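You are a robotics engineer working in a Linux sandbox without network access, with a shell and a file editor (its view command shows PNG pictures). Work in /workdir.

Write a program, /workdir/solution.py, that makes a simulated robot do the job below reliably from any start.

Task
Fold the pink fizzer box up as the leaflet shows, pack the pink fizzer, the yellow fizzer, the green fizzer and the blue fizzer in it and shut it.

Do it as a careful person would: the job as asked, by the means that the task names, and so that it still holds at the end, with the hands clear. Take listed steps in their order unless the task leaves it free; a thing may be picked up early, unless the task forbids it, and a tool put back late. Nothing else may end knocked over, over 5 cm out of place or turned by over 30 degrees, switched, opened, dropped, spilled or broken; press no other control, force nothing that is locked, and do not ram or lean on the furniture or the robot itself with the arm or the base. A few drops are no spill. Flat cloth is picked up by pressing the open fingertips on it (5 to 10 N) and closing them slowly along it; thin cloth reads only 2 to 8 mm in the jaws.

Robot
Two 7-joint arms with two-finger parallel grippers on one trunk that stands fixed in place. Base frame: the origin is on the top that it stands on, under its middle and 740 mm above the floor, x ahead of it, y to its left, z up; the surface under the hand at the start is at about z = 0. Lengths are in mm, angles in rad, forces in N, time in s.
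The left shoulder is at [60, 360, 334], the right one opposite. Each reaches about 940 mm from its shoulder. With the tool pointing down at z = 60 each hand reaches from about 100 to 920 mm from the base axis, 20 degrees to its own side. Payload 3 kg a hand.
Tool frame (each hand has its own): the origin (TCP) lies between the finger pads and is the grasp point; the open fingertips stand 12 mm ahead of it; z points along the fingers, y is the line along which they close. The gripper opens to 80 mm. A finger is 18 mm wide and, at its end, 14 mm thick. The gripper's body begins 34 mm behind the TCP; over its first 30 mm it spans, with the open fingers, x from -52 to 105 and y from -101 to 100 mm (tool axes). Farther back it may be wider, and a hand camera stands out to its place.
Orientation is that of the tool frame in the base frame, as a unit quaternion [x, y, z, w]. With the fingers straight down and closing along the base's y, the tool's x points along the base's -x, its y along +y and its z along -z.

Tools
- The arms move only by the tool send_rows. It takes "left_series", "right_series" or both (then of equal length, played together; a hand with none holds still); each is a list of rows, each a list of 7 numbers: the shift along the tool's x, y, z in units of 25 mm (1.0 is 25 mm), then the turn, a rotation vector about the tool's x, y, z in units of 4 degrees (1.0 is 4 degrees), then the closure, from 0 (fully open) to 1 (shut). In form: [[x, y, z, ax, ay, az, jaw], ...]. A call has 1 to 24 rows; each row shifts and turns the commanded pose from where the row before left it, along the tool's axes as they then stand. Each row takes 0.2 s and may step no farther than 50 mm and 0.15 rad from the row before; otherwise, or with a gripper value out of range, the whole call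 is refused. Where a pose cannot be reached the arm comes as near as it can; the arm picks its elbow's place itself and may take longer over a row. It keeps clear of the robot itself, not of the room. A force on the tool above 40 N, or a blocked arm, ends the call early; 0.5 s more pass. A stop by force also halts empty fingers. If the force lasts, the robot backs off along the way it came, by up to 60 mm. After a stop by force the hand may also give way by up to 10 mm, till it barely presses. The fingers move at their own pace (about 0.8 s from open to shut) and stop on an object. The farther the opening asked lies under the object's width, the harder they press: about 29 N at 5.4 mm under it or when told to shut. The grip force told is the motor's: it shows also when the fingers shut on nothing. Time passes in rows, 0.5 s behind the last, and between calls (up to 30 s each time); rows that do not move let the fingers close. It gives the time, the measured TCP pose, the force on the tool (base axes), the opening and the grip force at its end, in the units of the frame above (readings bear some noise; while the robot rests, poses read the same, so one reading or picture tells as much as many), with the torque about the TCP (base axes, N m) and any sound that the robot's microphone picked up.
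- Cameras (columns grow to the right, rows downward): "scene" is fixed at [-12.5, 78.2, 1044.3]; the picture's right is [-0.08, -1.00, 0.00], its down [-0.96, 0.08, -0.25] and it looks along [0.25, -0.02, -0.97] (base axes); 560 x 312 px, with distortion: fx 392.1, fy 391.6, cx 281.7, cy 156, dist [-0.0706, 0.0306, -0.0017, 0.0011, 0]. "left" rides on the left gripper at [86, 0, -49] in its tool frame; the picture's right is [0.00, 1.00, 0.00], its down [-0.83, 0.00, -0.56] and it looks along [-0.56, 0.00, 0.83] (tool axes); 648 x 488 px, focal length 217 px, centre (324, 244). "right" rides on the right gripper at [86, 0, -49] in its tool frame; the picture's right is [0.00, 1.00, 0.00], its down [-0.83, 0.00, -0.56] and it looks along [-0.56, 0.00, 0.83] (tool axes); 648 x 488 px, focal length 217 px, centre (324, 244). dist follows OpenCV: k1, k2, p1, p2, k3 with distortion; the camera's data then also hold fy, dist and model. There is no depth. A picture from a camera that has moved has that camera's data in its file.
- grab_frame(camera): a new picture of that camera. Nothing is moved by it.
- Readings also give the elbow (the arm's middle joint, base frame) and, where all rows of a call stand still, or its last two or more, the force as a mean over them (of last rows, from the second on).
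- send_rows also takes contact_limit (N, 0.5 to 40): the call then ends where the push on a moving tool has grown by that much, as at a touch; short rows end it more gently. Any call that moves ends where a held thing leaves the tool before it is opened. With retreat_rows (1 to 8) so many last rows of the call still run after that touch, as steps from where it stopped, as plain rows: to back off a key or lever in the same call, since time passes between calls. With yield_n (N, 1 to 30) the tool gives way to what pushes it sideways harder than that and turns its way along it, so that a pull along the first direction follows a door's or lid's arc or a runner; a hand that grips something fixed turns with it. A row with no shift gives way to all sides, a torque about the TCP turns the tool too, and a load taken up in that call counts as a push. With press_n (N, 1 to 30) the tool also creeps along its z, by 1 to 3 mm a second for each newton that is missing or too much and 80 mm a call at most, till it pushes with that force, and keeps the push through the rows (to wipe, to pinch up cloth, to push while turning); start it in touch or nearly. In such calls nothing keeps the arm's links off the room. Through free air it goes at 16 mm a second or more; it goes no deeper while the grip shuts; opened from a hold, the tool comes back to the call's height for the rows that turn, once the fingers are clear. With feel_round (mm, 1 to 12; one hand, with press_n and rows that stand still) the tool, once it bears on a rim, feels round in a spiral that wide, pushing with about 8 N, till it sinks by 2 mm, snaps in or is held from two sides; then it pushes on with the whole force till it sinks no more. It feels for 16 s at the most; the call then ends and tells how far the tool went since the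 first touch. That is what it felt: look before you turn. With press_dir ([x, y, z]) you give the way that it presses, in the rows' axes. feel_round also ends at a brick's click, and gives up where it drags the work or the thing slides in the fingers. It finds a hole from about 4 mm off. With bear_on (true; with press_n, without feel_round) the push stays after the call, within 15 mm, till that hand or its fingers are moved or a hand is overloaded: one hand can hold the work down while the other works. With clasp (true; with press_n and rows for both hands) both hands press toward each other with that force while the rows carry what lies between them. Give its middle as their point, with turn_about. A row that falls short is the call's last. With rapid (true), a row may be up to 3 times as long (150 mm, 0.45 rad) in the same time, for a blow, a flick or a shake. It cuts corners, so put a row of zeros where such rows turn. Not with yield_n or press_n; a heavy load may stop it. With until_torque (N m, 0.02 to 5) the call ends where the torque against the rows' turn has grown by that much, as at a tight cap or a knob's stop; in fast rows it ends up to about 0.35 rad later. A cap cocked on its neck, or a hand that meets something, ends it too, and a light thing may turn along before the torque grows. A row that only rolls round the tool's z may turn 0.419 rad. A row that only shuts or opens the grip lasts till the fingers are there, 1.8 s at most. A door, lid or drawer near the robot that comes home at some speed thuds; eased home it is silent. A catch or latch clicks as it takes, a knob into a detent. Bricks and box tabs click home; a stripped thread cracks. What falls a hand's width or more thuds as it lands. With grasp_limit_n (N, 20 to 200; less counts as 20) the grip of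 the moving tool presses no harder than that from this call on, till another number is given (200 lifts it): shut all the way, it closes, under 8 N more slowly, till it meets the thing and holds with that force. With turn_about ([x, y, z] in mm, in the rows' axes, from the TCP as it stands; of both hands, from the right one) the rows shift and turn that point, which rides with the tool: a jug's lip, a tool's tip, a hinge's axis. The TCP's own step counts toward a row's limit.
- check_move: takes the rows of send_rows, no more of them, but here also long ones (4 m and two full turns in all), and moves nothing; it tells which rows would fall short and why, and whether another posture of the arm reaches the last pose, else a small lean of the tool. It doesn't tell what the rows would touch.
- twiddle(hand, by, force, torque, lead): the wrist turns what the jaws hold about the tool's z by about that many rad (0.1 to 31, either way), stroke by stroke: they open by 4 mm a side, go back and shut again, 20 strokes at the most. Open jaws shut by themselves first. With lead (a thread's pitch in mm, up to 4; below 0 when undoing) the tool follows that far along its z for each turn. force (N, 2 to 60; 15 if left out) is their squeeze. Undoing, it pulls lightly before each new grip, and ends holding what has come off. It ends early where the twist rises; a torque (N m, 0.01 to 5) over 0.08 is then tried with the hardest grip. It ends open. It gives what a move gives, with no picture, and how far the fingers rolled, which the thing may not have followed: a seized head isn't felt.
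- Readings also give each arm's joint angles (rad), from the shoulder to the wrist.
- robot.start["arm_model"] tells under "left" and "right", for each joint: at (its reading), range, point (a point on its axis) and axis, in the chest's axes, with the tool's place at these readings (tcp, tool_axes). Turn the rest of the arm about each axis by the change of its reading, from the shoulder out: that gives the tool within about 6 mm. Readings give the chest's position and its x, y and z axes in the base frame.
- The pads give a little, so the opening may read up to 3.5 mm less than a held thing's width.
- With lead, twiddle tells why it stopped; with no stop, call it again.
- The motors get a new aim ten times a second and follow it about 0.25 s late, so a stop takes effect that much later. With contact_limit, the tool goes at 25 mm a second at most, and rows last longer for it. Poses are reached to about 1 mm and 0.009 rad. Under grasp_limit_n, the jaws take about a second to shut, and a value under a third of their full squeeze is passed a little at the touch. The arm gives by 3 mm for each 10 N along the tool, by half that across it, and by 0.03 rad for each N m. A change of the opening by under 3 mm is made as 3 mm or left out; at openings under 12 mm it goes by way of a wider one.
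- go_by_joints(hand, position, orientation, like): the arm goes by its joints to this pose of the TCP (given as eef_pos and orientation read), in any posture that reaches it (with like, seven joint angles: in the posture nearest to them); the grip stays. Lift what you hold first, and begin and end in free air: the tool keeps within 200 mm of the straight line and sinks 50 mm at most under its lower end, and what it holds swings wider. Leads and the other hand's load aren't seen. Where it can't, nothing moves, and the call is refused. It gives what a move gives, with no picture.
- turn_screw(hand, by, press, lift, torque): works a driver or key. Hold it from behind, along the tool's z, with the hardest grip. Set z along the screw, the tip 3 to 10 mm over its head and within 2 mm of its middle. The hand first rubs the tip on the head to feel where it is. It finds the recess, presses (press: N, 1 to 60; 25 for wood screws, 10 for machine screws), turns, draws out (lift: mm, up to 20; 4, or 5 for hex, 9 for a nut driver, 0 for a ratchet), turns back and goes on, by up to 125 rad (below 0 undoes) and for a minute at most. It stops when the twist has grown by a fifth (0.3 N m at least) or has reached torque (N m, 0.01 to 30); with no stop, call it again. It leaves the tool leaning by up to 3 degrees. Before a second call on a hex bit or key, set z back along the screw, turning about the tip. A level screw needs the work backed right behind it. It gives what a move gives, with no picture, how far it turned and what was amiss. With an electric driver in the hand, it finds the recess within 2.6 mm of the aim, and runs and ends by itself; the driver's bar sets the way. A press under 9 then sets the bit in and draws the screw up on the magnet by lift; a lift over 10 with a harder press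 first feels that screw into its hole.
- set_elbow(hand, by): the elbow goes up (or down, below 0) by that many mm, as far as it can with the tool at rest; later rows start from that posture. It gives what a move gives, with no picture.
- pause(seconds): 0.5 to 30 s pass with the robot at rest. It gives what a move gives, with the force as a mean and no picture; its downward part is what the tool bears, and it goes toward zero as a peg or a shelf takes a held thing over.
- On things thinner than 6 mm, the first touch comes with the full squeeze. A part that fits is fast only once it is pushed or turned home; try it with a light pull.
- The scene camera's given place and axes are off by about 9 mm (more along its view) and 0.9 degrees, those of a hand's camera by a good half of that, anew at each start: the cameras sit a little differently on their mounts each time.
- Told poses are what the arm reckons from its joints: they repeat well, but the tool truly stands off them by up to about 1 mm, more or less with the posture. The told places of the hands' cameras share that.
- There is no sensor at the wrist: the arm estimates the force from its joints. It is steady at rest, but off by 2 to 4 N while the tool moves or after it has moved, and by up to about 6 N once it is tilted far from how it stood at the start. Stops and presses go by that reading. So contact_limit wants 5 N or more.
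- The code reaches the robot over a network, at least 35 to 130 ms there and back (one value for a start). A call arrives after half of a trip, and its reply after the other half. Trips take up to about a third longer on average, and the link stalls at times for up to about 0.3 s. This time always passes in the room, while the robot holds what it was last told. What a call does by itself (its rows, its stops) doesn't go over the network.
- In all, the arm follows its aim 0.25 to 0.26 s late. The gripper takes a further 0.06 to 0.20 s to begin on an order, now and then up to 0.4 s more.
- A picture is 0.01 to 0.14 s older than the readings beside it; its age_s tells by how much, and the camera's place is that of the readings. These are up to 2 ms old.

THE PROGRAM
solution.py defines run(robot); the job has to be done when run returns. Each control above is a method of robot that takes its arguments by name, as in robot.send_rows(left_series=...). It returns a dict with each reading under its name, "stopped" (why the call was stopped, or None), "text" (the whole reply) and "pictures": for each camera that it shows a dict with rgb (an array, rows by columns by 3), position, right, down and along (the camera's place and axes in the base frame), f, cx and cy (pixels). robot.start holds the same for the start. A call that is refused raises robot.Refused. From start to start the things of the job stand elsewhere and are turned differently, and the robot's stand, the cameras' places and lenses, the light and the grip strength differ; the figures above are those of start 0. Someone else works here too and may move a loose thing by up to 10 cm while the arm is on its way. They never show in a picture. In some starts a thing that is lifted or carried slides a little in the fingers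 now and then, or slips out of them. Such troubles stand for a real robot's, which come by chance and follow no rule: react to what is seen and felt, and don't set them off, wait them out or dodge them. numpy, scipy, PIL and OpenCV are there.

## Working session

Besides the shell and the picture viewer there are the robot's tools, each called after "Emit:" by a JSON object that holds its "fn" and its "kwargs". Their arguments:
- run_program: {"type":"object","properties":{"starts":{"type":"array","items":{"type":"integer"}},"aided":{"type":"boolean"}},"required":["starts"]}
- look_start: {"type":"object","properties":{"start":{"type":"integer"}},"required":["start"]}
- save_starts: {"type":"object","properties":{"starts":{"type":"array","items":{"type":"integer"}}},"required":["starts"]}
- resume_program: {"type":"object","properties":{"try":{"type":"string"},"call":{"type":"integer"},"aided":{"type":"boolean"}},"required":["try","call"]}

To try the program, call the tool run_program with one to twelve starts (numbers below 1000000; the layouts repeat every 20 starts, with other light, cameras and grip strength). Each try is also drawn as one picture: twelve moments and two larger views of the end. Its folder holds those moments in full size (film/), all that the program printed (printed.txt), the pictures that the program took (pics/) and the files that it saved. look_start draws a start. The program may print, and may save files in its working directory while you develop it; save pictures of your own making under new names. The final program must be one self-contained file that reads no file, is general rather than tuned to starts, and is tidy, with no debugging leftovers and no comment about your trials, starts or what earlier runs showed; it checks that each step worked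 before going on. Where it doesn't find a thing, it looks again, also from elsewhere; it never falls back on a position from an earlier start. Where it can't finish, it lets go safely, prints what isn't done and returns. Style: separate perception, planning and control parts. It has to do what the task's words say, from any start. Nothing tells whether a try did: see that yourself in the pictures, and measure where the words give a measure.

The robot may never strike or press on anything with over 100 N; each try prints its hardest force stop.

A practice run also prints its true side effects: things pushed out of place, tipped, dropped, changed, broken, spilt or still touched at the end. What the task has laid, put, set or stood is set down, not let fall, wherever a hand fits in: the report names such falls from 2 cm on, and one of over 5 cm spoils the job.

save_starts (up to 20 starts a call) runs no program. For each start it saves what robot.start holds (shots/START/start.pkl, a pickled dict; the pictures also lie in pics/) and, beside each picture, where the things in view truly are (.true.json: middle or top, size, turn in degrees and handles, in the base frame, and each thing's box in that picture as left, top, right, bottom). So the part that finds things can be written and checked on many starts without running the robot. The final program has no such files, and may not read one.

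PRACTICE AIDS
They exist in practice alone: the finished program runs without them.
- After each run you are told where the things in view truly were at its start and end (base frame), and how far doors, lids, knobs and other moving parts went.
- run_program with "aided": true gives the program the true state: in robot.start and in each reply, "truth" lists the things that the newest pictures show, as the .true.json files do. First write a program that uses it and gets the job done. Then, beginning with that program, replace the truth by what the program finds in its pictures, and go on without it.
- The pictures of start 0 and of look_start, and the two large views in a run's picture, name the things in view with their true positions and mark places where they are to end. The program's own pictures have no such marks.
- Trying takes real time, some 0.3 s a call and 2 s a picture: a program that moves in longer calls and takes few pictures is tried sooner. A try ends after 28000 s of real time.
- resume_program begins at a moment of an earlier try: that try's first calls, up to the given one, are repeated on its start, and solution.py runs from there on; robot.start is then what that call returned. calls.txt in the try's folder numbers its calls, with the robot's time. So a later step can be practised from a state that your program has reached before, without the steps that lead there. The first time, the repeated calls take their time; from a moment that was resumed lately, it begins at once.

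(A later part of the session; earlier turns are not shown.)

Emit:
{"fn": "run_program", "kwargs": {"starts": [60,61,65,70,75,77,69,68,72,76,78,79], "aided": true}}

```text
start 60: the program ran to its end; ended at 1347 s after 692 calls; force stops 1, the hardest at 40 N; side effects: none; picture: runs/108_start60/film.png
truly, at the start (base frame, mm): pink fizzer box middle [265.0, -109.0, 2.0], turned 48.0 degrees; pink fizzer middle [311.0, 288.0, 13.0], turned 170.0 degrees; pink fizzer box inside top [264.0, -108.0, 3.0], turned 48.0 degrees; yellow fizzer middle [236.0, 302.0, 13.0], turned 170.0 degrees; green fizzer middle [298.0, 214.0, 13.0], turned 170.0 degrees; blue fizzer middle [223.0, 227.0, 13.0], turned 170.0 degrees; fizzer box leaflet middle [563.0, 171.0, 133.0], turned -86.0 degrees; pink fizzer box right front ear middle [407.0, -98.0, 2.0], turned to -0.0 degrees (shut 90.0, open 0.0); fizzer tray middle [267.0, 258.0, 6.0], turned 170.0 degrees; pink fizzer box right side middle [334.0, -32.0, 2.0], turned to 0.0 degrees (shut 90.0, open 0.0); pink fizzer box right back ear middle [263.0, 31.0, 2.0], turned to 0.0 degrees (shut 90.0, open 0.0); pink fizzer box inner wall middle [373.0, -206.0, 2.0], turned to 0.0 degrees (shut 90.0, open 0.0); pink fizzer box wall top middle [355.0, -190.0, 2.0], turned to -0.0 degrees (shut 90.0, open 0.0); pink fizzer box front wall middle [336.0, -173.0, 2.0], turned to -0.0 degrees (shut 90.0, open 0.0)
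truly, at the end (base frame, mm): pink fizzer box inside top [314.0, -73.0, 3.0], turned -163.0 degrees; pink fizzer box back wall middle [336.0, -143.0, 23.0], turned to 87.2 degrees (shut 90.0, open 0.0); pink fizzer box wall top middle [292.0, -3.0, 45.0], turned to 87.2 degrees (shut 90.0, open 0.0); pink fizzer box lid middle [316.0, -78.0, 42.0], turned to 94.6 degrees (shut 90.0, open 0.0); pink fizzer box front wall middle [291.0, 0.0, 23.0], turned to 89.3 degrees (shut 90.0, open 0.0); fizzer box leaflet middle [564.0, 171.0, 133.0], turned -86.0 degrees; pink fizzer box inner wall middle [293.0, -7.0, 24.0], turned to 91.9 degrees (shut 90.0, open 0.0); pink fizzer box lid flap middle [295.0, -11.0, 23.0], turned to 85.0 degrees (shut 90.0, open 0.0); pink fizzer box left lid wing middle [388.0, -53.0, 26.0], turned to 92.4 degrees (shut 90.0, open 0.0); pink fizzer box left side middle [391.0, -47.0, 23.0], turned to 89.6 degrees (shut 90.0, open 0.0); fizzer tray middle [269.0, 252.0, 6.0], turned 169.0 degrees; pink fizzer box right lid wing middle [241.0, -99.0, 26.0], turned to 87.5 degrees (shut 90.0, open 0.0); pink fizzer box right side middle [236.0, -96.0, 23.0], turned to 89.7 degrees (shut 90.0, open 0.0); purple t-shirt middle [575.0, -419.0, 29.0], its own corners (two of the hem, then the upper outer ends) [[544.0, -433.0, 7.0], [570.0, -439.0, 1.0], [634.0, -508.0, 1.0], [549.0, -322.0, 2.0]], the middle of its top edge [620.0, -405.0, 2.0], 22% lying open
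truly, parts that move: pink fizzer box right front ear turns from 90 (shut) to 0 (open) degrees: -0 at the start, -0.9 to 144.4 on the way, 89.6 at the end; pink fizzer box right side turns from 90 (shut) to 0 (open) degrees: 0 at the start, -0.1 to 135 on the way, 89.7 at the end; pink fizzer box right back ear turns from 90 (shut) to 0 (open) degrees: 0 at the start, -1 to 146.7 on the way, 89.3 at the end; pink fizzer box inner wall turns from 90 (shut) to 0 (open) degrees: 0 at the start, 0 to 110.5 on the way, 91.9 at the end; pink fizzer box wall top turns from 90 (shut) to 0 (open) degrees: -0 at the start, -0.1 to 98.3 on the way, 87.2 at the end; pink fizzer box front wall turns from 90 (shut) to 0 (open) degrees: -0 at the start, -0 to 90.9 on the way, 89.3 at the end; pink fizzer box left front ear turns from 90 (shut) to 0 (open) degrees: -0 at the start, -12 to 143.2 on the way, 89.5 at the end; pink fizzer box left side turns from 90 (shut) to 0 (open) degrees: 0 at the start, 0 to 141.9 on the way, 89.6 at the end
While turning the right back ear in: stopped in row 6 (right hand): the force on the tool passed its limit at 40 N (the readings are from after the stop); the commanded pose is now the measured one
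The box is folded, packed and shut.

start 61: the program ran to its end; ended at 1356 s after 720 calls; force stops 1, the hardest at 40 N; side effects: none; picture: runs/108_start61/film.png
truly, at the start (base frame, mm): pink fizzer box middle [313.0, -117.0, 2.0], turned 25.0 degrees; pink fizzer middle [204.0, 296.0, 13.0], turned -60.0 degrees; pink fizzer box inside top [313.0, -116.0, 3.0], turned 25.0 degrees; yellow fizzer middle [242.0, 231.0, 13.0], turned -60.0 degrees; green fizzer middle [269.0, 335.0, 13.0], turned -60.0 degrees; blue fizzer middle [308.0, 269.0, 13.0], turned -60.0 degrees; fizzer box leaflet middle [572.0, 153.0, 133.0], turned -87.0 degrees; pink fizzer box right back ear middle [366.0, 13.0, 2.0], turned to 0.0 degrees (shut 90.0, open 0.0); pink fizzer box right side middle [407.0, -73.0, 2.0], turned to 0.0 degrees (shut 90.0, open 0.0); pink fizzer box right lid wing middle [316.0, 94.0, 2.0], turned to 0.0 degrees (shut 90.0, open 0.0); pink fizzer box right front ear middle [448.0, -161.0, 2.0], turned to -0.0 degrees (shut 90.0, open 0.0); pink fizzer box back wall middle [272.0, -31.0, 2.0], turned to -0.0 degrees (shut 90.0, open 0.0); pink fizzer box lid middle [233.0, 51.0, 2.0], turned to 0.0 degrees (shut 90.0, open 0.0); pink fizzer box front wall middle [355.0, -204.0, 2.0], turned to -0.0 degrees (shut 90.0, open 0.0); pink fizzer box wall top middle [365.0, -226.0, 2.0], turned to -0.0 degrees (shut 90.0, open 0.0); pink fizzer box lid flap middle [197.0, 129.0, 2.0], turned to 0.0 degrees (shut 90.0, open 0.0)
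truly, at the end (base frame, mm): pink fizzer box inside top [315.0, -106.0, 3.0], turned -165.0 degrees; pink fizzer box back wall middle [333.0, -177.0, 23.0], turned to 87.1 degrees (shut 90.0, open 0.0); pink fizzer box lid middle [316.0, -111.0, 43.0], turned to 93.8 degrees (shut 90.0, open 0.0); pink fizzer box left lid wing middle [391.0, -89.0, 27.0], turned to 87.5 degrees (shut 90.0, open 0.0); pink fizzer box left side middle [393.0, -84.0, 23.0], turned to 89.7 degrees (shut 90.0, open 0.0); pink fizzer box wall top middle [296.0, -36.0, 45.0], turned to 86.0 degrees (shut 90.0, open 0.0); fizzer box leaflet middle [572.0, 153.0, 133.0], turned -87.0 degrees; pink fizzer box front wall middle [296.0, -32.0, 23.0], turned to 89.3 degrees (shut 90.0, open 0.0); pink fizzer box inner wall middle [297.0, -39.0, 24.0], turned to 93.0 degrees (shut 90.0, open 0.0); pink fizzer box lid flap middle [299.0, -44.0, 25.0], turned to 85.7 degrees (shut 90.0, open 0.0); pink fizzer box right side middle [235.0, -125.0, 23.0], turned to 89.9 degrees (shut 90.0, open 0.0); fizzer tray middle [256.0, 282.0, 6.0], turned -60.0 degrees; purple t-shirt middle [576.0, -421.0, 30.0], its own corners (two of the hem, then the upper outer ends) [[544.0, -433.0, 9.0], [570.0, -440.0, 1.0], [634.0, -508.0, 1.0], [549.0, -322.0, 2.0]], the middle of its top edge [620.0, -405.0, 2.0], 21% lying open
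truly, parts that move: pink fizzer box right back ear turns from 90 (shut) to 0 (open) degrees: 0 at the start, -10 to 148.1 on the way, 89.3 at the end; pink fizzer box right side turns from 90 (shut) to 0 (open) degrees: 0 at the start, 0 to 140.8 on the way, 89.9 at the end; pink fizzer box right lid wing turns from 90 (shut) to 0 (open) degrees: 0 at the start, 0 to 150.1 on the way, 89 at the end; pink fizzer box right front ear turns from 90 (shut) to 0 (open) degrees: -0 at the start, -9.7 to 147.5 on the way, 89.6 at the end; pink fizzer box back wall turns from 90 (shut) to 0 (open) degrees: -0 at the start, -0.8 to 90.6 on the way, 87.1 at the end; pink fizzer box lid turns from 90 (shut) to 0 (open) degrees: 0 at the start, -0.2 to 93.8 on the way, 93.8 at the end; pink fizzer box front wall turns from 90 (shut) to 0 (open) degrees: -0 at the start, -0.1 to 90.8 on the way, 89.3 at the end; pink fizzer box wall top turns from 90 (shut) to 0 (open) degrees: -0 at the start, -0 to 98.2 on the way, 86 at the end
While dragging the box to where the arms have room: stopped in row 4 (left hand): the force on the tool passed its limit at 40 N (the readings are from after the stop); the commanded pose is now the measured one
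The box is folded, packed and shut.

start 65: the program ran to its end; ended at 894 s after 418 calls; force stops 6, the hardest at 45 N; side effects: none; picture: runs/108_start65/film.png
truly, at the start (base frame, mm): pink fizzer box middle [275.0, -85.0, 2.0], turned -117.0 degrees; pink fizzer middle [184.0, 283.0, 13.0], turned -51.0 degrees; pink fizzer box inside top [277.0, -86.0, 3.0], turned -117.0 degrees; yellow fizzer middle [233.0, 225.0, 13.0], turned -51.0 degrees; green fizzer middle [243.0, 332.0, 13.0], turned -51.0 degrees; blue fizzer middle [291.0, 273.0, 13.0], turned -51.0 degrees; fizzer box leaflet middle [570.0, 179.0, 133.0], turned -92.0 degrees; pink fizzer box left lid wing middle [486.0, -87.0, 2.0], turned to 0.0 degrees (shut 90.0, open 0.0); pink fizzer box left back ear middle [407.0, -36.0, 2.0], turned to 0.0 degrees (shut 90.0, open 0.0); pink fizzer box left side middle [322.0, 7.0, 2.0], turned to 0.0 degrees (shut 90.0, open 0.0); pink fizzer box lid middle [441.0, -169.0, 2.0], turned to 0.0 degrees (shut 90.0, open 0.0); pink fizzer box lid flap middle [518.0, -208.0, 2.0], turned to 0.0 degrees (shut 90.0, open 0.0); pink fizzer box back wall middle [361.0, -128.0, 2.0], turned to -0.0 degrees (shut 90.0, open 0.0); fizzer tray middle [238.0, 278.0, 6.0], turned -51.0 degrees; pink fizzer box left front ear middle [235.0, 51.0, 2.0], turned to -0.0 degrees (shut 90.0, open 0.0); pink fizzer box right lid wing middle [401.0, -253.0, 2.0], turned to 0.0 degrees (shut 90.0, open 0.0)
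truly, at the end (base frame, mm): pink fizzer box middle [273.0, -174.0, 2.0], turned 168.0 degrees; pink fizzer middle [184.0, 283.0, 13.0], turned -51.0 degrees; pink fizzer box inside top [272.0, -175.0, 3.0], turned 168.0 degrees; yellow fizzer middle [233.0, 225.0, 13.0], turned -51.0 degrees; green fizzer middle [243.0, 332.0, 13.0], turned -51.0 degrees; blue fizzer middle [291.0, 273.0, 13.0], turned -51.0 degrees; pink fizzer box left side middle [366.0, -194.0, 18.0], turned to 48.8 degrees (shut 90.0, open 0.0); pink fizzer box left back ear middle [346.0, -287.0, 18.0], turned to 0.0 degrees (shut 90.0, open 0.0); pink fizzer box left front ear middle [387.0, -99.0, 18.0], turned to 0.0 degrees (shut 90.0, open 0.0); fizzer box leaflet middle [570.0, 179.0, 133.0], turned -92.0 degrees; pink fizzer box back wall middle [252.0, -267.0, 2.0], turned to -0.0 degrees (shut 90.0, open 0.0); pink fizzer box inner wall middle [304.0, -32.0, 2.0], turned to -0.0 degrees (shut 90.0, open 0.0); pink fizzer box front wall middle [293.0, -80.0, 2.0], turned to 0.0 degrees (shut 90.0, open 0.0); pink fizzer box left lid wing middle [323.0, -378.0, 2.0], turned to 0.0 degrees (shut 90.0, open 0.0); fizzer tray middle [238.0, 278.0, 6.0], turned -51.0 degrees; pink fizzer box wall top middle [299.0, -56.0, 2.0], turned to -0.0 degrees (shut 90.0, open 0.0)
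truly, parts that move: pink fizzer box left lid wing turns from 90 (shut) to 0 (open) degrees: 0 at the start, 0 to 0 on the way, 0 at the end; pink fizzer box left back ear turns from 90 (shut) to 0 (open) degrees: 0 at the start, 0 to 0.1 on the way, 0 at the end; pink fizzer box left side turns from 90 (shut) to 0 (open) degrees: 0 at the start, -0.1 to 88.7 on the way, 48.8 at the end; pink fizzer box lid turns from 90 (shut) to 0 (open) degrees: 0 at the start, 0 to 0.1 on the way, 0 at the end; pink fizzer box lid flap turns from 90 (shut) to 0 (open) degrees: 0 at the start, -0.1 to 0 on the way, 0 at the end; pink fizzer box back wall turns from 90 (shut) to 0 (open) degrees: -0 at the start, -0.2 to 1.8 on the way, -0 at the end; pink fizzer box left front ear turns from 90 (shut) to 0 (open) degrees: -0 at the start, -0 to 0.1 on the way, 0 at the end; pink fizzer box right lid wing turns from 90 (shut) to 0 (open) degrees: 0 at the start, 0 to 0.9 on the way, 0.8 at the end
While folding the right side up: stopped in row 14 (left hand): the force on the tool passed its limit at 45 N (the readings are from after the stop) (hand on the other arm); the commanded pose is now the measured one
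While folding the right side up: stopped in row 13 (left hand): the force on the tool passed its limit at 40 N (the readings are from after the stop) (hand on the other arm); the commanded pose is now the measured one
While folding the right side up: stopped in row 14 (left hand): the force on the tool passed its limit at 43 N (the readings are from after the stop) (hand on the other arm); the commanded pose is now the measured one
While folding the right side up: stopped in row 14 (left hand): the force on the tool passed its limit at 41 N (the readings are from after the stop) (hand on the other arm); the commanded pose is now the measured one
While folding the right side up: stopped in row 14 (left hand): the force on the tool passed its limit at 41 N (the readings are from after the stop) (hand on the other arm); the commanded pose is now the measured one
While folding the right side up: stopped in row 14 (left hand): the force on the tool passed its limit at 40 N (the readings are from after the stop) (hand on the other arm); the commanded pose is now the measured one
Stopped, because folding the right side up did not work. Not done: the sides are not folded up; the ears are not turned in; the front wall is not latched; the lid's wings and flap are not folded; the fizzers are not all packed; the lid is not shut.

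start 70: the program ran to its end; ended at 1301 s after 663 calls; force stops 0; side effects: none; picture: runs/108_start70/film.png
truly, at the start (base frame, mm): pink fizzer box middle [318.0, -70.0, 2.0], turned -134.0 degrees; pink fizzer middle [304.0, 262.0, 13.0], turned -67.0 degrees; pink fizzer box inside top [319.0, -72.0, 3.0], turned -134.0 degrees; yellow fizzer middle [334.0, 192.0, 13.0], turned -67.0 degrees; green fizzer middle [373.0, 292.0, 13.0], turned -67.0 degrees; blue fizzer middle [403.0, 222.0, 13.0], turned -67.0 degrees; fizzer box leaflet middle [604.0, 176.0, 133.0], turned -90.0 degrees; pink fizzer box left lid wing middle [518.0, -136.0, 2.0], turned to 0.0 degrees (shut 90.0, open 0.0); pink fizzer box left back ear middle [458.0, -63.0, 2.0], turned to 0.0 degrees (shut 90.0, open 0.0); pink fizzer box left side middle [390.0, 3.0, 2.0], turned to 0.0 degrees (shut 90.0, open 0.0); fizzer tray middle [354.0, 242.0, 6.0], turned -67.0 degrees; pink fizzer box lid middle [451.0, -201.0, 2.0], turned to 0.0 degrees (shut 90.0, open 0.0); pink fizzer box back wall middle [387.0, -137.0, 2.0], turned to -0.0 degrees (shut 90.0, open 0.0); pink fizzer box lid flap middle [513.0, -261.0, 2.0], turned to 0.0 degrees (shut 90.0, open 0.0); pink fizzer box left front ear middle [320.0, 72.0, 2.0], turned to -0.0 degrees (shut 90.0, open 0.0)
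truly, at the end (base frame, mm): pink fizzer box inside top [335.0, -82.0, 3.0], turned -177.0 degrees; pink fizzer box back wall middle [340.0, -156.0, 23.0], turned to 87.0 degrees (shut 90.0, open 0.0); pink fizzer box wall top middle [331.0, -10.0, 45.0], turned to 87.6 degrees (shut 90.0, open 0.0); pink fizzer box lid middle [336.0, -88.0, 45.0], turned to 92.6 degrees (shut 90.0, open 0.0); pink fizzer box left lid wing middle [412.0, -80.0, 29.0], turned to 90.6 degrees (shut 90.0, open 0.0); pink fizzer box front wall middle [331.0, -6.0, 23.0], turned to 89.3 degrees (shut 90.0, open 0.0); pink fizzer box lid flap middle [331.0, -18.0, 28.0], turned to 86.8 degrees (shut 90.0, open 0.0); pink fizzer box inner wall middle [331.0, -14.0, 24.0], turned to 91.4 degrees (shut 90.0, open 0.0); pink fizzer box left side middle [417.0, -76.0, 23.0], turned to 89.5 degrees (shut 90.0, open 0.0); fizzer tray middle [368.0, 240.0, 6.0], turned -66.0 degrees; pink fizzer box right lid wing middle [258.0, -90.0, 29.0], turned to 88.1 degrees (shut 90.0, open 0.0); fizzer box leaflet middle [604.0, 176.0, 133.0], turned -90.0 degrees; pink fizzer box right side middle [253.0, -86.0, 23.0], turned to 89.4 degrees (shut 90.0, open 0.0); purple t-shirt middle [624.0, -419.0, 29.0], its own corners (two of the hem, then the upper outer ends) [[594.0, -433.0, 7.0], [620.0, -440.0, 1.0], [684.0, -508.0, 1.0], [599.0, -322.0, 2.0]], the middle of its top edge [670.0, -405.0, 2.0], 22% lying open
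truly, parts that move: pink fizzer box left lid wing turns from 90 (shut) to 0 (open) degrees: 0 at the start, 0 to 151.9 on the way, 90.6 at the end; pink fizzer box left back ear turns from 90 (shut) to 0 (open) degrees: 0 at the start, -12.1 to 144.7 on the way, 89.3 at the end; pink fizzer box left side turns from 90 (shut) to 0 (open) degrees: 0 at the start, 0 to 141.8 on the way, 89.5 at the end; pink fizzer box lid turns from 90 (shut) to 0 (open) degrees: 0 at the start, -0.2 to 92.6 on the way, 92.6 at the end; pink fizzer box back wall turns from 90 (shut) to 0 (open) degrees: -0 at the start, -1.4 to 90.6 on the way, 87 at the end; pink fizzer box lid flap turns from 90 (shut) to 0 (open) degrees: 0 at the start, 0 to 119.9 on the way, 86.8 at the end; pink fizzer box left front ear turns from 90 (shut) to 0 (open) degrees: -0 at the start, -11.8 to 143.2 on the way, 89.5 at the end; pink fizzer box inner wall turns from 90 (shut) to 0 (open) degrees: 0 at the start, 0 to 109.2 on the way, 91.4 at the end
While folding the right lid wing up: left hand out of reach, approached as far as the arm can: row 1 (row 1: the arm would meet the other arm; short by 8.0 mm and 0.017 rad)
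While packing the pink fizzer: stopped in row 4 (right hand): the held thing left the tool; the commanded pose is now the measured one
While packing the yellow fizzer: stopped in row 1 (right hand): the force on the tool changed by as much as was asked; the commanded pose now lies on the row's line, as far along as the tool got
The box is folded, packed and shut.

start 75: the program ran to its end; ended at 1499 s after 786 calls; force stops 0; side effects: none; picture: runs/108_start75/film.png
truly, at the start (base frame, mm): pink fizzer box middle [282.0, 145.0, 2.0], turned -114.0 degrees; pink fizzer middle [206.0, 662.0, 13.0], turned -125.0 degrees; pink fizzer box inside top [284.0, 144.0, 3.0], turned -114.0 degrees; yellow fizzer middle [162.0, 600.0, 13.0], turned -125.0 degrees; green fizzer middle [268.0, 618.0, 13.0], turned -125.0 degrees; blue fizzer middle [224.0, 556.0, 13.0], turned -125.0 degrees; pink fizzer box lid flap middle [531.0, 34.0, 3.0], turned to 0.0 degrees (shut 90.0, open 0.0); purple t-shirt middle [576.0, -122.0, 31.0], its own corners (two of the hem, then the upper outer ends) [[544.0, -133.0, 9.0], [570.0, -140.0, 1.0], [634.0, -208.0, 1.0], [549.0, -22.0, 1.0]], the middle of its top edge [620.0, -105.0, 2.0], 21% lying open; pink fizzer box lid middle [452.0, 69.0, 2.0], turned to 0.3 degrees (shut 90.0, open 0.0); pink fizzer box right lid wing middle [417.0, -17.0, 2.0], turned to -0.0 degrees (shut 90.0, open 0.0); pink fizzer box left lid wing middle [493.0, 153.0, 2.0], turned to -0.0 degrees (shut 90.0, open 0.0); pink fizzer box back wall middle [370.0, 106.0, 2.0], turned to 0.2 degrees (shut 90.0, open 0.0); pink fizzer box right back ear middle [327.0, 12.0, 2.0], turned to 0.0 degrees (shut 90.0, open 0.0);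 pink fizzer box left back ear middle [411.0, 200.0, 2.0], turned to 0.0 degrees (shut 90.0, open 0.0); fizzer tray middle [215.0, 609.0, 6.0], turned -125.0 degrees; pink fizzer box right side middle [240.0, 51.0, 2.0], turned to -0.0 degrees (shut 90.0, open 0.0)
truly, at the end (base frame, mm): pink fizzer box middle [340.0, -59.0, 1.0], turned -165.0 degrees; pink fizzer middle [202.0, 665.0, 13.0], turned -124.0 degrees; pink fizzer box inside top [341.0, -61.0, 3.0], turned -165.0 degrees; yellow fizzer middle [162.0, 599.0, 13.0], turned -126.0 degrees; green fizzer middle [268.0, 616.0, 13.0], turned -126.0 degrees; blue fizzer middle [223.0, 554.0, 13.0], turned -126.0 degrees; pink fizzer box lid flap middle [391.0, -246.0, 148.0], turned to 62.8 degrees (shut 90.0, open 0.0); pink fizzer box left lid wing middle [453.0, -177.0, 94.0], turned to 87.9 degrees (shut 90.0, open 0.0); pink fizzer box lid middle [380.0, -207.0, 81.0], turned to 5.3 degrees (shut 90.0, open 0.0); pink fizzer box right lid wing middle [303.0, -217.0, 94.0], turned to 88.7 degrees (shut 90.0, open 0.0); pink fizzer box back wall middle [364.0, -146.0, 16.0], turned to 42.3 degrees (shut 90.0, open 0.0); pink fizzer box left back ear middle [415.0, -114.0, 23.0], turned to 85.9 degrees (shut 90.0, open 0.0); pink fizzer box right back ear middle [303.0, -143.0, 23.0], turned to 89.2 degrees (shut 90.0, open 0.0); pink fizzer box wall top middle [322.0, 9.0, 45.0], turned to 86.6 degrees (shut 90.0, open 0.0); purple t-shirt middle [574.0, -120.0, 29.0], its own corners (two of the hem, then the upper outer ends) [[544.0, -133.0, 8.0], [570.0, -140.0, 1.0], [634.0, -208.0, 1.0], [549.0, -22.0, 2.0]], the middle of its top edge [619.0, -105.0, 2.0], 22% lying open; pink fizzer box left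 side middle [419.0, -38.0, 23.0], turned to 89.7 degrees (shut 90.0, open 0.0)
truly, parts that move: pink fizzer box lid flap turns from 90 (shut) to 0 (open) degrees: 0 at the start, -0.1 to 107.6 on the way, 62.8 at the end; pink fizzer box lid turns from 90 (shut) to 0 (open) degrees: 0.3 at the start, -0.2 to 16.3 on the way, 5.3 at the end; pink fizzer box right lid wing turns from 90 (shut) to 0 (open) degrees: -0 at the start, -0 to 149.4 on the way, 88.7 at the end; pink fizzer box left lid wing turns from 90 (shut) to 0 (open) degrees: -0 at the start, -0.1 to 148.2 on the way, 87.9 at the end; pink fizzer box back wall turns from 90 (shut) to 0 (open) degrees: 0.2 at the start, -1.6 to 85.6 on the way, 42.3 at the end; pink fizzer box right back ear turns from 90 (shut) to 0 (open) degrees: 0 at the start, -0.1 to 151.1 on the way, 89.2 at the end; pink fizzer box left back ear turns from 90 (shut) to 0 (open) degrees: 0 at the start, -9.6 to 145.1 on the way, 85.9 at the end; pink fizzer box right side turns from 90 (shut) to 0 (open) degrees: -0 at the start, -0 to 134 on the way, 88.9 at the end
While shoving the blank to where the arms have room: right hand out of reach, approached as far as the arm can: row 8 (row 8: the arm would meet the robot's body; short by 10.0 mm and 0.0 rad)
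While shoving the blank to where the arms have room: right hand out of reach, approached as far as the arm can: row 8 (row 8: the arm would meet the robot's body; short by 7.0 mm and 0.0 rad)
While folding the right side up: left hand out of reach, approached as far as the arm can: row 1 (row 1: the arm would meet the other arm; short by 11.0 mm and 0.07 rad)
While folding the right lid wing up: left hand out of reach, approached as far as the arm can: row 8 (row 8: the arm would meet the robot's body; short by 3.0 mm and 0.017 rad)
While packing the pink fizzer: left hand out of reach, approached as far as the arm can: row 13 (row 13: joint 4 at its end (1 is at the shoulder); short by 21.0 mm and 0.017 rad)
While packing the pink fizzer: the pink fizzer did not get to the box's floor
While packing the pink fizzer: left hand out of reach, approached as far as the arm can: row 12 (row 12: joint 4 at its end (1 is at the shoulder); short by 11.0 mm and 0.017 rad)
While packing the pink fizzer: the pink fizzer is no longer where it was
While packing the pink fizzer: the pink fizzer is no longer where it was
While packing the pink fizzer: the pink fizzer is no longer where it was
While packing the pink fizzer: the pink fizzer is no longer where it was
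Stopped, because packing the pink fizzer did not work. Not done: the fizzers are not all packed; the lid is not shut.

start 77: the program ran to its end; ended at 1452 s after 740 calls; force stops 0; side effects: none; picture: runs/108_start77/film.png
truly, at the start (base frame, mm): pink fizzer box middle [325.0, -126.0, 2.0], turned 110.0 degrees; pink fizzer middle [398.0, 326.0, 13.0], turned -180.0 degrees; pink fizzer box inside top [324.0, -127.0, 3.0], turned 110.0 degrees; yellow fizzer middle [322.0, 326.0, 13.0], turned -180.0 degrees; green fizzer middle [398.0, 250.0, 13.0], turned -180.0 degrees; blue fizzer middle [322.0, 250.0, 13.0], turned -180.0 degrees; fizzer box leaflet middle [575.0, 168.0, 133.0], turned -92.0 degrees; pink fizzer box inner wall middle [462.0, -77.0, 2.0], turned to 0.0 degrees (shut 90.0, open 0.0); pink fizzer box right front ear middle [382.0, 4.0, 2.0], turned to -0.0 degrees (shut 90.0, open 0.0); pink fizzer box wall top middle [439.0, -85.0, 2.0], turned to -0.0 degrees (shut 90.0, open 0.0); pink fizzer box front wall middle [415.0, -94.0, 2.0], turned to -0.0 degrees (shut 90.0, open 0.0); fizzer tray middle [360.0, 288.0, 6.0], turned -180.0 degrees; pink fizzer box left front ear middle [453.0, -190.0, 2.0], turned to -0.0 degrees (shut 90.0, open 0.0); pink fizzer box right side middle [290.0, -30.0, 2.0], turned to 0.0 degrees (shut 90.0, open 0.0); pink fizzer box left side middle [361.0, -223.0, 2.0], turned to 0.0 degrees (shut 90.0, open 0.0); pink fizzer box right back ear middle [201.0, -62.0, 2.0], turned to 0.0 degrees (shut 90.0, open 0.0)
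truly, at the end (base frame, mm): pink fizzer box inside top [309.0, -85.0, 3.0], turned -160.0 degrees; pink fizzer box back wall middle [333.0, -154.0, 23.0], turned to 87.2 degrees (shut 90.0, open 0.0); pink fizzer box lid middle [310.0, -90.0, 43.0], turned to 94.4 degrees (shut 90.0, open 0.0); pink fizzer box wall top middle [284.0, -17.0, 45.0], turned to 86.6 degrees (shut 90.0, open 0.0); pink fizzer box left lid wing middle [383.0, -62.0, 26.0], turned to 87.5 degrees (shut 90.0, open 0.0); pink fizzer box front wall middle [283.0, -14.0, 23.0], turned to 89.3 degrees (shut 90.0, open 0.0); fizzer box leaflet middle [577.0, 169.0, 133.0], turned -92.0 degrees; pink fizzer box inner wall middle [285.0, -20.0, 24.0], turned to 92.4 degrees (shut 90.0, open 0.0); pink fizzer box left side middle [385.0, -56.0, 23.0], turned to 89.6 degrees (shut 90.0, open 0.0); pink fizzer box lid flap middle [287.0, -25.0, 24.0], turned to 85.2 degrees (shut 90.0, open 0.0); fizzer tray middle [360.0, 288.0, 6.0], turned -180.0 degrees; pink fizzer box right side middle [231.0, -111.0, 23.0], turned to 89.7 degrees (shut 90.0, open 0.0); purple t-shirt middle [573.0, -415.0, 27.0], its own corners (two of the hem, then the upper outer ends) [[545.0, -431.0, 6.0], [570.0, -439.0, 1.0], [634.0, -508.0, 1.0], [549.0, -322.0, 2.0]], the middle of its top edge [620.0, -405.0, 2.0], 22% lying open
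truly, parts that move: pink fizzer box inner wall turns from 90 (shut) to 0 (open) degrees: 0 at the start, 0 to 109.7 on the way, 92.4 at the end; pink fizzer box right front ear turns from 90 (shut) to 0 (open) degrees: -0 at the start, -8.6 to 144.3 on the way, 89.5 at the end; pink fizzer box wall top turns from 90 (shut) to 0 (open) degrees: -0 at the start, -0.1 to 98.1 on the way, 86.6 at the end; pink fizzer box front wall turns from 90 (shut) to 0 (open) degrees: -0 at the start, -0 to 91.2 on the way, 89.3 at the end; pink fizzer box left front ear turns from 90 (shut) to 0 (open) degrees: -0 at the start, -0.6 to 142.6 on the way, 89.5 at the end; pink fizzer box right side turns from 90 (shut) to 0 (open) degrees: 0 at the start, -0.1 to 140.3 on the way, 89.7 at the end; pink fizzer box left side turns from 90 (shut) to 0 (open) degrees: 0 at the start, -0.1 to 134.7 on the way, 89.6 at the end; pink fizzer box right back ear turns from 90 (shut) to 0 (open) degrees: 0 at the start, -8.9 to 147.9 on the way, 89.3 at the end
The box is folded, packed and shut.

start 69: the program ran to its end; ended at 1278 s after 668 calls; force stops 0; side effects: none; picture: runs/108_start69/film.png
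truly, at the start (base frame, mm): pink fizzer box middle [286.0, -79.0, 2.0], turned 140.0 degrees; pink fizzer middle [256.0, 281.0, 13.0], turned -2.0 degrees; pink fizzer box inside top [285.0, -80.0, 3.0], turned 140.0 degrees; yellow fizzer middle [332.0, 278.0, 13.0], turned -2.0 degrees; green fizzer middle [259.0, 357.0, 13.0], turned -2.0 degrees; blue fizzer middle [335.0, 354.0, 13.0], turned -2.0 degrees; fizzer box leaflet middle [534.0, 269.0, 133.0], turned -84.0 degrees; fizzer tray middle [296.0, 318.0, 6.0], turned -2.0 degrees; pink fizzer box left front ear middle [428.0, -70.0, 2.0], turned to -0.0 degrees (shut 90.0, open 0.0); pink fizzer box inner wall middle [380.0, 33.0, 2.0], turned to 0.0 degrees (shut 90.0, open 0.0); pink fizzer box wall top middle [364.0, 14.0, 2.0], turned to -0.0 degrees (shut 90.0, open 0.0); pink fizzer box front wall middle [348.0, -5.0, 2.0], turned to -0.0 degrees (shut 90.0, open 0.0); pink fizzer box left side middle [365.0, -145.0, 2.0], turned to 0.0 degrees (shut 90.0, open 0.0)
truly, at the end (base frame, mm): pink fizzer box inside top [308.0, -90.0, 3.0], turned -161.0 degrees; pink fizzer box back wall middle [332.0, -160.0, 23.0], turned to 87.1 degrees (shut 90.0, open 0.0); pink fizzer box lid middle [310.0, -96.0, 44.0], turned to 93.7 degrees (shut 90.0, open 0.0); pink fizzer box wall top middle [285.0, -22.0, 45.0], turned to 87.5 degrees (shut 90.0, open 0.0); pink fizzer box left lid wing middle [383.0, -68.0, 27.0], turned to 88.6 degrees (shut 90.0, open 0.0); pink fizzer box left side middle [385.0, -62.0, 23.0], turned to 89.6 degrees (shut 90.0, open 0.0); pink fizzer box front wall middle [284.0, -18.0, 23.0], turned to 89.3 degrees (shut 90.0, open 0.0); fizzer box leaflet middle [534.0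, 269.0, 133.0], turned -84.0 degrees; pink fizzer box inner wall middle [286.0, -25.0, 24.0], turned to 91.6 degrees (shut 90.0, open 0.0); pink fizzer box lid flap middle [288.0, -29.0, 26.0], turned to 85.8 degrees (shut 90.0, open 0.0); pink fizzer box right side middle [231.0, -115.0, 23.0], turned to 89.4 degrees (shut 90.0, open 0.0); fizzer tray middle [299.0, 312.0, 6.0], turned -2.0 degrees; purple t-shirt middle [622.0, -363.0, 27.0], its own corners (two of the hem, then the upper outer ends) [[594.0, -380.0, 6.0], [620.0, -389.0, 1.0], [684.0, -458.0, 1.0], [599.0, -271.0, 1.0]], the middle of its top edge [670.0, -355.0, 2.0], 22% lying open
truly, parts that move: pink fizzer box left front ear turns from 90 (shut) to 0 (open) degrees: -0 at the start, -7.2 to 144.8 on the way, 89.5 at the end; pink fizzer box inner wall turns from 90 (shut) to 0 (open) degrees: 0 at the start, 0 to 105.5 on the way, 91.6 at the end; pink fizzer box wall top turns from 90 (shut) to 0 (open) degrees: -0 at the start, -0 to 97.8 on the way, 87.5 at the end; pink fizzer box front wall turns from 90 (shut) to 0 (open) degrees: -0 at the start, -0.1 to 91.3 on the way, 89.3 at the end; pink fizzer box left side turns from 90 (shut) to 0 (open) degrees: 0 at the start, 0 to 139.7 on the way, 89.6 at the end; pink fizzer box right front ear turns from 90 (shut) to 0 (open) degrees: -0 at the start, -0.1 to 143.4 on the way, 90.2 at the end; pink fizzer box left back ear turns from 90 (shut) to 0 (open) degrees: 0 at the start, -7.5 to 148.8 on the way, 89.3 at the end; pink fizzer box left lid wing turns from 90 (shut) to 0 (open) degrees: 0 at the start, 0 to 149.4 on the way, 88.6 at the end
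While packing the green fizzer: the green fizzer is no longer where it was
While packing the green fizzer: the green fizzer is no longer where it was
While packing the green fizzer: the green fizzer is no longer where it was
While packing the green fizzer: the green fizzer is no longer where it was
While packing the green fizzer: the green fizzer is no longer where it was
The box is folded, packed and shut.

start 68: the program ran to its end; ended at 1200 s after 599 calls; force stops 1, the hardest at 40 N; side effects: none; picture: runs/108_start68/film.png
truly, at the start (base frame, mm): pink fizzer box middle [352.0, -74.0, 2.0], turned -167.0 degrees; pink fizzer middle [313.0, 299.0, 13.0], turned -116.0 degrees; pink fizzer box inside top [352.0, -75.0, 3.0], turned -167.0 degrees; yellow fizzer middle [280.0, 231.0, 13.0], turned -116.0 degrees; green fizzer middle [381.0, 266.0, 13.0], turned -116.0 degrees; blue fizzer middle [349.0, 198.0, 13.0], turned -116.0 degrees; fizzer box leaflet middle [579.0, 228.0, 133.0], turned -88.0 degrees; pink fizzer box left side middle [453.0, -51.0, 2.0], turned to 0.0 degrees (shut 90.0, open 0.0); pink fizzer box left front ear middle [431.0, 44.0, 2.0], turned to -0.0 degrees (shut 90.0, open 0.0); pink fizzer box left back ear middle [473.0, -144.0, 2.0], turned to 0.0 degrees (shut 90.0, open 0.0); pink fizzer box front wall middle [331.0, 20.0, 2.0], turned to -0.0 degrees (shut 90.0, open 0.0); pink fizzer box wall top middle [326.0, 44.0, 2.0], turned to -0.0 degrees (shut 90.0, open 0.0); fizzer tray middle [331.0, 249.0, 6.0], turned -116.0 degrees; pink fizzer box inner wall middle [320.0, 68.0, 2.0], turned to 0.0 degrees (shut 90.0, open 0.0); pink fizzer box back wall middle [373.0, -167.0, 2.0],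 turned to -0.0 degrees (shut 90.0, open 0.0); pink fizzer box left lid wing middle [484.0, -238.0, 2.0], turned to 0.0 degrees (shut 90.0, open 0.0)
truly, at the end (base frame, mm): pink fizzer box wall top middle [290.0, 19.0, 45.0], turned to 87.3 degrees (shut 90.0, open 0.0); pink fizzer box back wall middle [335.0, -121.0, 23.0], turned to 87.0 degrees (shut 90.0, open 0.0); pink fizzer box front wall middle [289.0, 22.0, 23.0], turned to 89.3 degrees (shut 90.0, open 0.0); pink fizzer box lid flap middle [292.0, 11.0, 27.0], turned to 86.5 degrees (shut 90.0, open 0.0); pink fizzer box inner wall middle [291.0, 15.0, 24.0], turned to 91.7 degrees (shut 90.0, open 0.0); pink fizzer box lid middle [314.0, -56.0, 45.0], turned to 92.9 degrees (shut 90.0, open 0.0); pink fizzer box left lid wing middle [386.0, -30.0, 28.0], turned to 90.8 degrees (shut 90.0, open 0.0); pink fizzer box left side middle [389.0, -24.0, 23.0], turned to 89.8 degrees (shut 90.0, open 0.0); fizzer tray middle [330.0, 252.0, 6.0], turned -117.0 degrees; fizzer box leaflet middle [584.0, 229.0, 133.0], turned -86.0 degrees; pink fizzer box right side middle [234.0, -74.0, 23.0], turned to 89.4 degrees (shut 90.0, open 0.0); purple t-shirt middle [625.0, -371.0, 30.0], its own corners (two of the hem, then the upper outer ends) [[594.0, -383.0, 8.0], [620.0, -390.0, 1.0], [684.0, -458.0, 1.0], [599.0, -272.0, 2.0]], the middle of its top edge [670.0, -355.0, 2.0], 22% lying open
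truly, parts that move: pink fizzer box left side turns from 90 (shut) to 0 (open) degrees: 0 at the start, 0 to 140.6 on the way, 89.8 at the end; pink fizzer box left front ear turns from 90 (shut) to 0 (open) degrees: -0 at the start, -9.1 to 143.6 on the way, 89.5 at the end; pink fizzer box left back ear turns from 90 (shut) to 0 (open) degrees: 0 at the start, -9.4 to 151.4 on the way, 89.3 at the end; pink fizzer box front wall turns from 90 (shut) to 0 (open) degrees: -0 at the start, -0.1 to 90.9 on the way, 89.3 at the end; pink fizzer box wall top turns from 90 (shut) to 0 (open) degrees: -0 at the start, -0 to 98.5 on the way, 87.3 at the end; pink fizzer box inner wall turns from 90 (shut) to 0 (open) degrees: 0 at the start, 0 to 112.5 on the way, 91.7 at the end; pink fizzer box back wall turns from 90 (shut) to 0 (open) degrees: -0 at the start, -1.1 to 90.6 on the way, 87 at the end; pink fizzer box left lid wing turns from 90 (shut) to 0 (open) degrees: 0 at the start, 0 to 152 on the way, 90.8 at the end
While shutting the lid: stopped in row 2 (left hand): the force on the tool passed its limit at 40 N (the readings are from after the stop); the commanded pose is now the measured one
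The box is folded, packed and shut.

start 72: the program ran to its end; ended at 1314 s after 712 calls; force stops 0; side effects: none; picture: runs/108_start72/film.png
truly, at the start (base frame, mm): pink fizzer box middle [292.0, -33.0, 2.0], turned 167.0 degrees; pink fizzer middle [373.0, 300.0, 13.0], turned 137.0 degrees; pink fizzer box inside top [291.0, -35.0, 3.0], turned 167.0 degrees; yellow fizzer middle [317.0, 352.0, 13.0], turned 137.0 degrees; green fizzer middle [321.0, 244.0, 13.0], turned 137.0 degrees; blue fizzer middle [265.0, 296.0, 13.0], turned 137.0 degrees; pink fizzer box left front ear middle [414.0, 40.0, 2.0], turned to -0.0 degrees (shut 90.0, open 0.0); pink fizzer box left side middle [392.0, -56.0, 2.0], turned to 0.0 degrees (shut 90.0, open 0.0); pink fizzer box front wall middle [313.0, 60.0, 2.0], turned to -0.0 degrees (shut 90.0, open 0.0); pink fizzer box wall top middle [319.0, 85.0, 2.0], turned to -0.0 degrees (shut 90.0, open 0.0); pink fizzer box inner wall middle [324.0, 109.0, 2.0], turned to 0.0 degrees (shut 90.0, open 0.0); pink fizzer box left back ear middle [371.0, -148.0, 2.0], turned to 0.0 degrees (shut 90.0, open 0.0); fizzer box leaflet middle [560.0, 285.0, 133.0], turned -86.0 degrees; pink fizzer box back wall middle [270.0, -126.0, 2.0], turned to -0.0 degrees (shut 90.0, open 0.0); pink fizzer box right front ear middle [213.0, 85.0, 2.0], turned to -0.0 degrees (shut 90.0, open 0.0); fizzer tray middle [319.0, 298.0, 6.0], turned 137.0 degrees
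truly, at the end (base frame, mm): pink fizzer box inside top [306.0, -96.0, 3.0], turned -168.0 degrees; pink fizzer box back wall middle [322.0, -167.0, 23.0], turned to 90.0 degrees (shut 90.0, open 0.0); pink fizzer box lid middle [307.0, -100.0, 41.0], turned to 92.7 degrees (shut 90.0, open 0.0); pink fizzer box wall top middle [291.0, -25.0, 45.0], turned to 86.1 degrees (shut 90.0, open 0.0); pink fizzer box left lid wing middle [382.0, -81.0, 25.0], turned to 87.5 degrees (shut 90.0, open 0.0); pink fizzer box left side middle [386.0, -77.0, 23.0], turned to 89.6 degrees (shut 90.0, open 0.0); pink fizzer box front wall middle [290.0, -22.0, 23.0], turned to 89.3 degrees (shut 90.0, open 0.0); pink fizzer box inner wall middle [291.0, -29.0, 24.0], turned to 92.9 degrees (shut 90.0, open 0.0); purple t-shirt middle [575.0, -322.0, 29.0], its own corners (two of the hem, then the upper outer ends) [[544.0, -333.0, 8.0], [570.0, -340.0, 1.0], [634.0, -408.0, 1.0], [549.0, -222.0, 2.0]], the middle of its top edge [620.0, -305.0, 2.0], 22% lying open; fizzer tray middle [310.0, 294.0, 6.0], turned 137.0 degrees; fizzer box leaflet middle [560.0, 285.0, 133.0], turned -86.0 degrees; pink fizzer box right side middle [226.0, -112.0, 23.0], turned to 89.4 degrees (shut 90.0, open 0.0)
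truly, parts that move: pink fizzer box left front ear turns from 90 (shut) to 0 (open) degrees: -0 at the start, -9 to 143.6 on the way, 89.5 at the end; pink fizzer box left side turns from 90 (shut) to 0 (open) degrees: 0 at the start, 0 to 140.5 on the way, 89.6 at the end; pink fizzer box front wall turns from 90 (shut) to 0 (open) degrees: -0 at the start, -0.1 to 91.4 on the way, 89.3 at the end; pink fizzer box wall top turns from 90 (shut) to 0 (open) degrees: -0 at the start, -0 to 97.9 on the way, 86.1 at the end; pink fizzer box inner wall turns from 90 (shut) to 0 (open) degrees: 0 at the start, 0 to 108.1 on the way, 92.9 at the end; pink fizzer box left back ear turns from 90 (shut) to 0 (open) degrees: 0 at the start, -9.3 to 144.7 on the way, 89.5 at the end; pink fizzer box back wall turns from 90 (shut) to 0 (open) degrees: -0 at the start, -1.5 to 90.6 on the way, 90 at the end; pink fizzer box right front ear turns from 90 (shut) to 0 (open) degrees: -0 at the start, -0.5 to 144.4 on the way, 90.3 at the end
The box is folded, packed and shut.

start 76: the program ran to its end; ended at 1131 s after 606 calls; force stops 0; side effects: none; picture: runs/108_start76/film.png
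truly, at the start (base frame, mm): pink fizzer box middle [298.0, -110.0, 2.0], turned 172.0 degrees; pink fizzer middle [250.0, 282.0, 13.0], turned -117.0 degrees; pink fizzer box inside top [298.0, -112.0, 3.0], turned 172.0 degrees; yellow fizzer middle [216.0, 214.0, 13.0], turned -117.0 degrees; green fizzer middle [318.0, 248.0, 13.0], turned -117.0 degrees; blue fizzer middle [284.0, 180.0, 13.0], turned -117.0 degrees; fizzer box leaflet middle [604.0, 203.0, 133.0], turned -90.0 degrees; pink fizzer box left front ear middle [414.0, -27.0, 2.0], turned to -0.0 degrees (shut 90.0, open 0.0); pink fizzer box left side middle [401.0, -124.0, 2.0], turned to 0.0 degrees (shut 90.0, open 0.0); pink fizzer box left back ear middle [387.0, -218.0, 2.0], turned to 0.0 degrees (shut 90.0, open 0.0); pink fizzer box front wall middle [312.0, -15.0, 2.0], turned to -0.0 degrees (shut 90.0, open 0.0); pink fizzer box wall top middle [315.0, 10.0, 2.0], turned to -0.0 degrees (shut 90.0, open 0.0); pink fizzer box inner wall middle [319.0, 34.0, 2.0], turned to 0.0 degrees (shut 90.0, open 0.0); purple t-shirt middle [626.0, -422.0, 31.0], its own corners (two of the hem, then the upper outer ends) [[594.0, -433.0, 9.0], [620.0, -440.0, 1.0], [684.0, -508.0, 1.0], [599.0, -322.0, 2.0]], the middle of its top edge [670.0, -405.0, 2.0], 21% lying open; fizzer tray middle [267.0, 231.0, 6.0], turned -117.0 degrees
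truly, at the end (base frame, mm): pink fizzer box middle [325.0, -72.0, 2.0], turned -170.0 degrees; pink fizzer box inside top [325.0, -74.0, 3.0], turned -170.0 degrees; pink fizzer box wall top middle [313.0, -2.0, 45.0], turned to 86.0 degrees (shut 90.0, open 0.0); pink fizzer box back wall middle [337.0, -145.0, 23.0], turned to 89.8 degrees (shut 90.0, open 0.0); pink fizzer box lid middle [326.0, -77.0, 41.0], turned to 92.8 degrees (shut 90.0, open 0.0); pink fizzer box front wall middle [312.0, 1.0, 23.0], turned to 89.3 degrees (shut 90.0, open 0.0); pink fizzer box inner wall middle [314.0, -6.0, 24.0], turned to 93.0 degrees (shut 90.0, open 0.0); pink fizzer box left side middle [405.0, -58.0, 23.0], turned to 89.7 degrees (shut 90.0, open 0.0); fizzer tray middle [263.0, 236.0, 6.0], turned -116.0 degrees; pink fizzer box right lid wing middle [249.0, -88.0, 25.0], turned to 87.5 degrees (shut 90.0, open 0.0); fizzer box leaflet middle [604.0, 203.0, 133.0], turned -90.0 degrees; pink fizzer box right side middle [244.0, -86.0, 23.0], turned to 89.4 degrees (shut 90.0, open 0.0); purple t-shirt middle [626.0, -422.0, 31.0], its own corners (two of the hem, then the upper outer ends) [[594.0, -433.0, 9.0], [620.0, -440.0, 1.0], [684.0, -508.0, 1.0], [599.0, -322.0, 2.0]], the middle of its top edge [670.0, -405.0, 2.0], 21% lying open
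truly, parts that move: pink fizzer box left front ear turns from 90 (shut) to 0 (open) degrees: -0 at the start, -9 to 142.8 on the way, 89.5 at the end; pink fizzer box left side turns from 90 (shut) to 0 (open) degrees: 0 at the start, 0 to 140.5 on the way, 89.7 at the end; pink fizzer box left back ear turns from 90 (shut) to 0 (open) degrees: 0 at the start, -9.4 to 151 on the way, 89.8 at the end; pink fizzer box front wall turns from 90 (shut) to 0 (open) degrees: -0 at the start, -0 to 90.8 on the way, 89.3 at the end; pink fizzer box wall top turns from 90 (shut) to 0 (open) degrees: -0 at the start, -0.1 to 98.3 on the way, 86 at the end; pink fizzer box inner wall turns from 90 (shut) to 0 (open) degrees: 0 at the start, 0 to 109.5 on the way, 93 at the end; pink fizzer box left lid wing turns from 90 (shut) to 0 (open) degrees: 0 at the start, 0 to 153.9 on the way, 91.4 at the end; pink fizzer box back wall turns from 90 (shut) to 0 (open) degrees: -0 at the start, -1.3 to 90.6 on the way, 89.8 at the end
The box is folded, packed and shut.

start 78: the program ran to its end; ended at 243 s after 102 calls; force stops 0; side effects: purple tee was pushed out of place; picture: runs/108_start78/film.png
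truly, at the start (base frame, mm): pink fizzer box middle [308.0, -162.0, 2.0], turned -124.0 degrees; pink fizzer box inside top [310.0, -163.0, 3.0], turned -124.0 degrees; yellow fizzer middle [281.0, 226.0, 13.0], turned -51.0 degrees; blue fizzer middle [340.0, 273.0, 13.0], turned -51.0 degrees; fizzer box leaflet middle [550.0, 192.0, 133.0], turned -83.0 degrees; pink fizzer box left back ear middle [445.0, -130.0, 2.0], turned to 0.0 degrees (shut 90.0, open 0.0); pink fizzer box left side middle [366.0, -76.0, 2.0], turned to 0.0 degrees (shut 90.0, open 0.0); pink fizzer box left lid wing middle [517.0, -191.0, 3.0], turned to -0.0 degrees (shut 90.0, open 0.0); pink fizzer box left front ear middle [285.0, -22.0, 2.0], turned to 0.0 degrees (shut 90.0, open 0.0); fizzer tray middle [286.0, 279.0, 6.0], turned -51.0 degrees; pink fizzer box back wall middle [388.0, -216.0, 2.0], turned to 0.3 degrees (shut 90.0, open 0.0); pink fizzer box lid middle [462.0, -266.0, 3.0], turned to 0.6 degrees (shut 90.0, open 0.0); pink fizzer box front wall middle [229.0, -108.0, 2.0], turned to 0.0 degrees (shut 90.0, open 0.0); pink fizzer box wall top middle [208.0, -94.0, 2.0], turned to -0.0 degrees (shut 90.0, open 0.0); pink fizzer box lid flap middle [533.0, -315.0, 4.0], turned to 0.0 degrees (shut 90.0, open 0.0)
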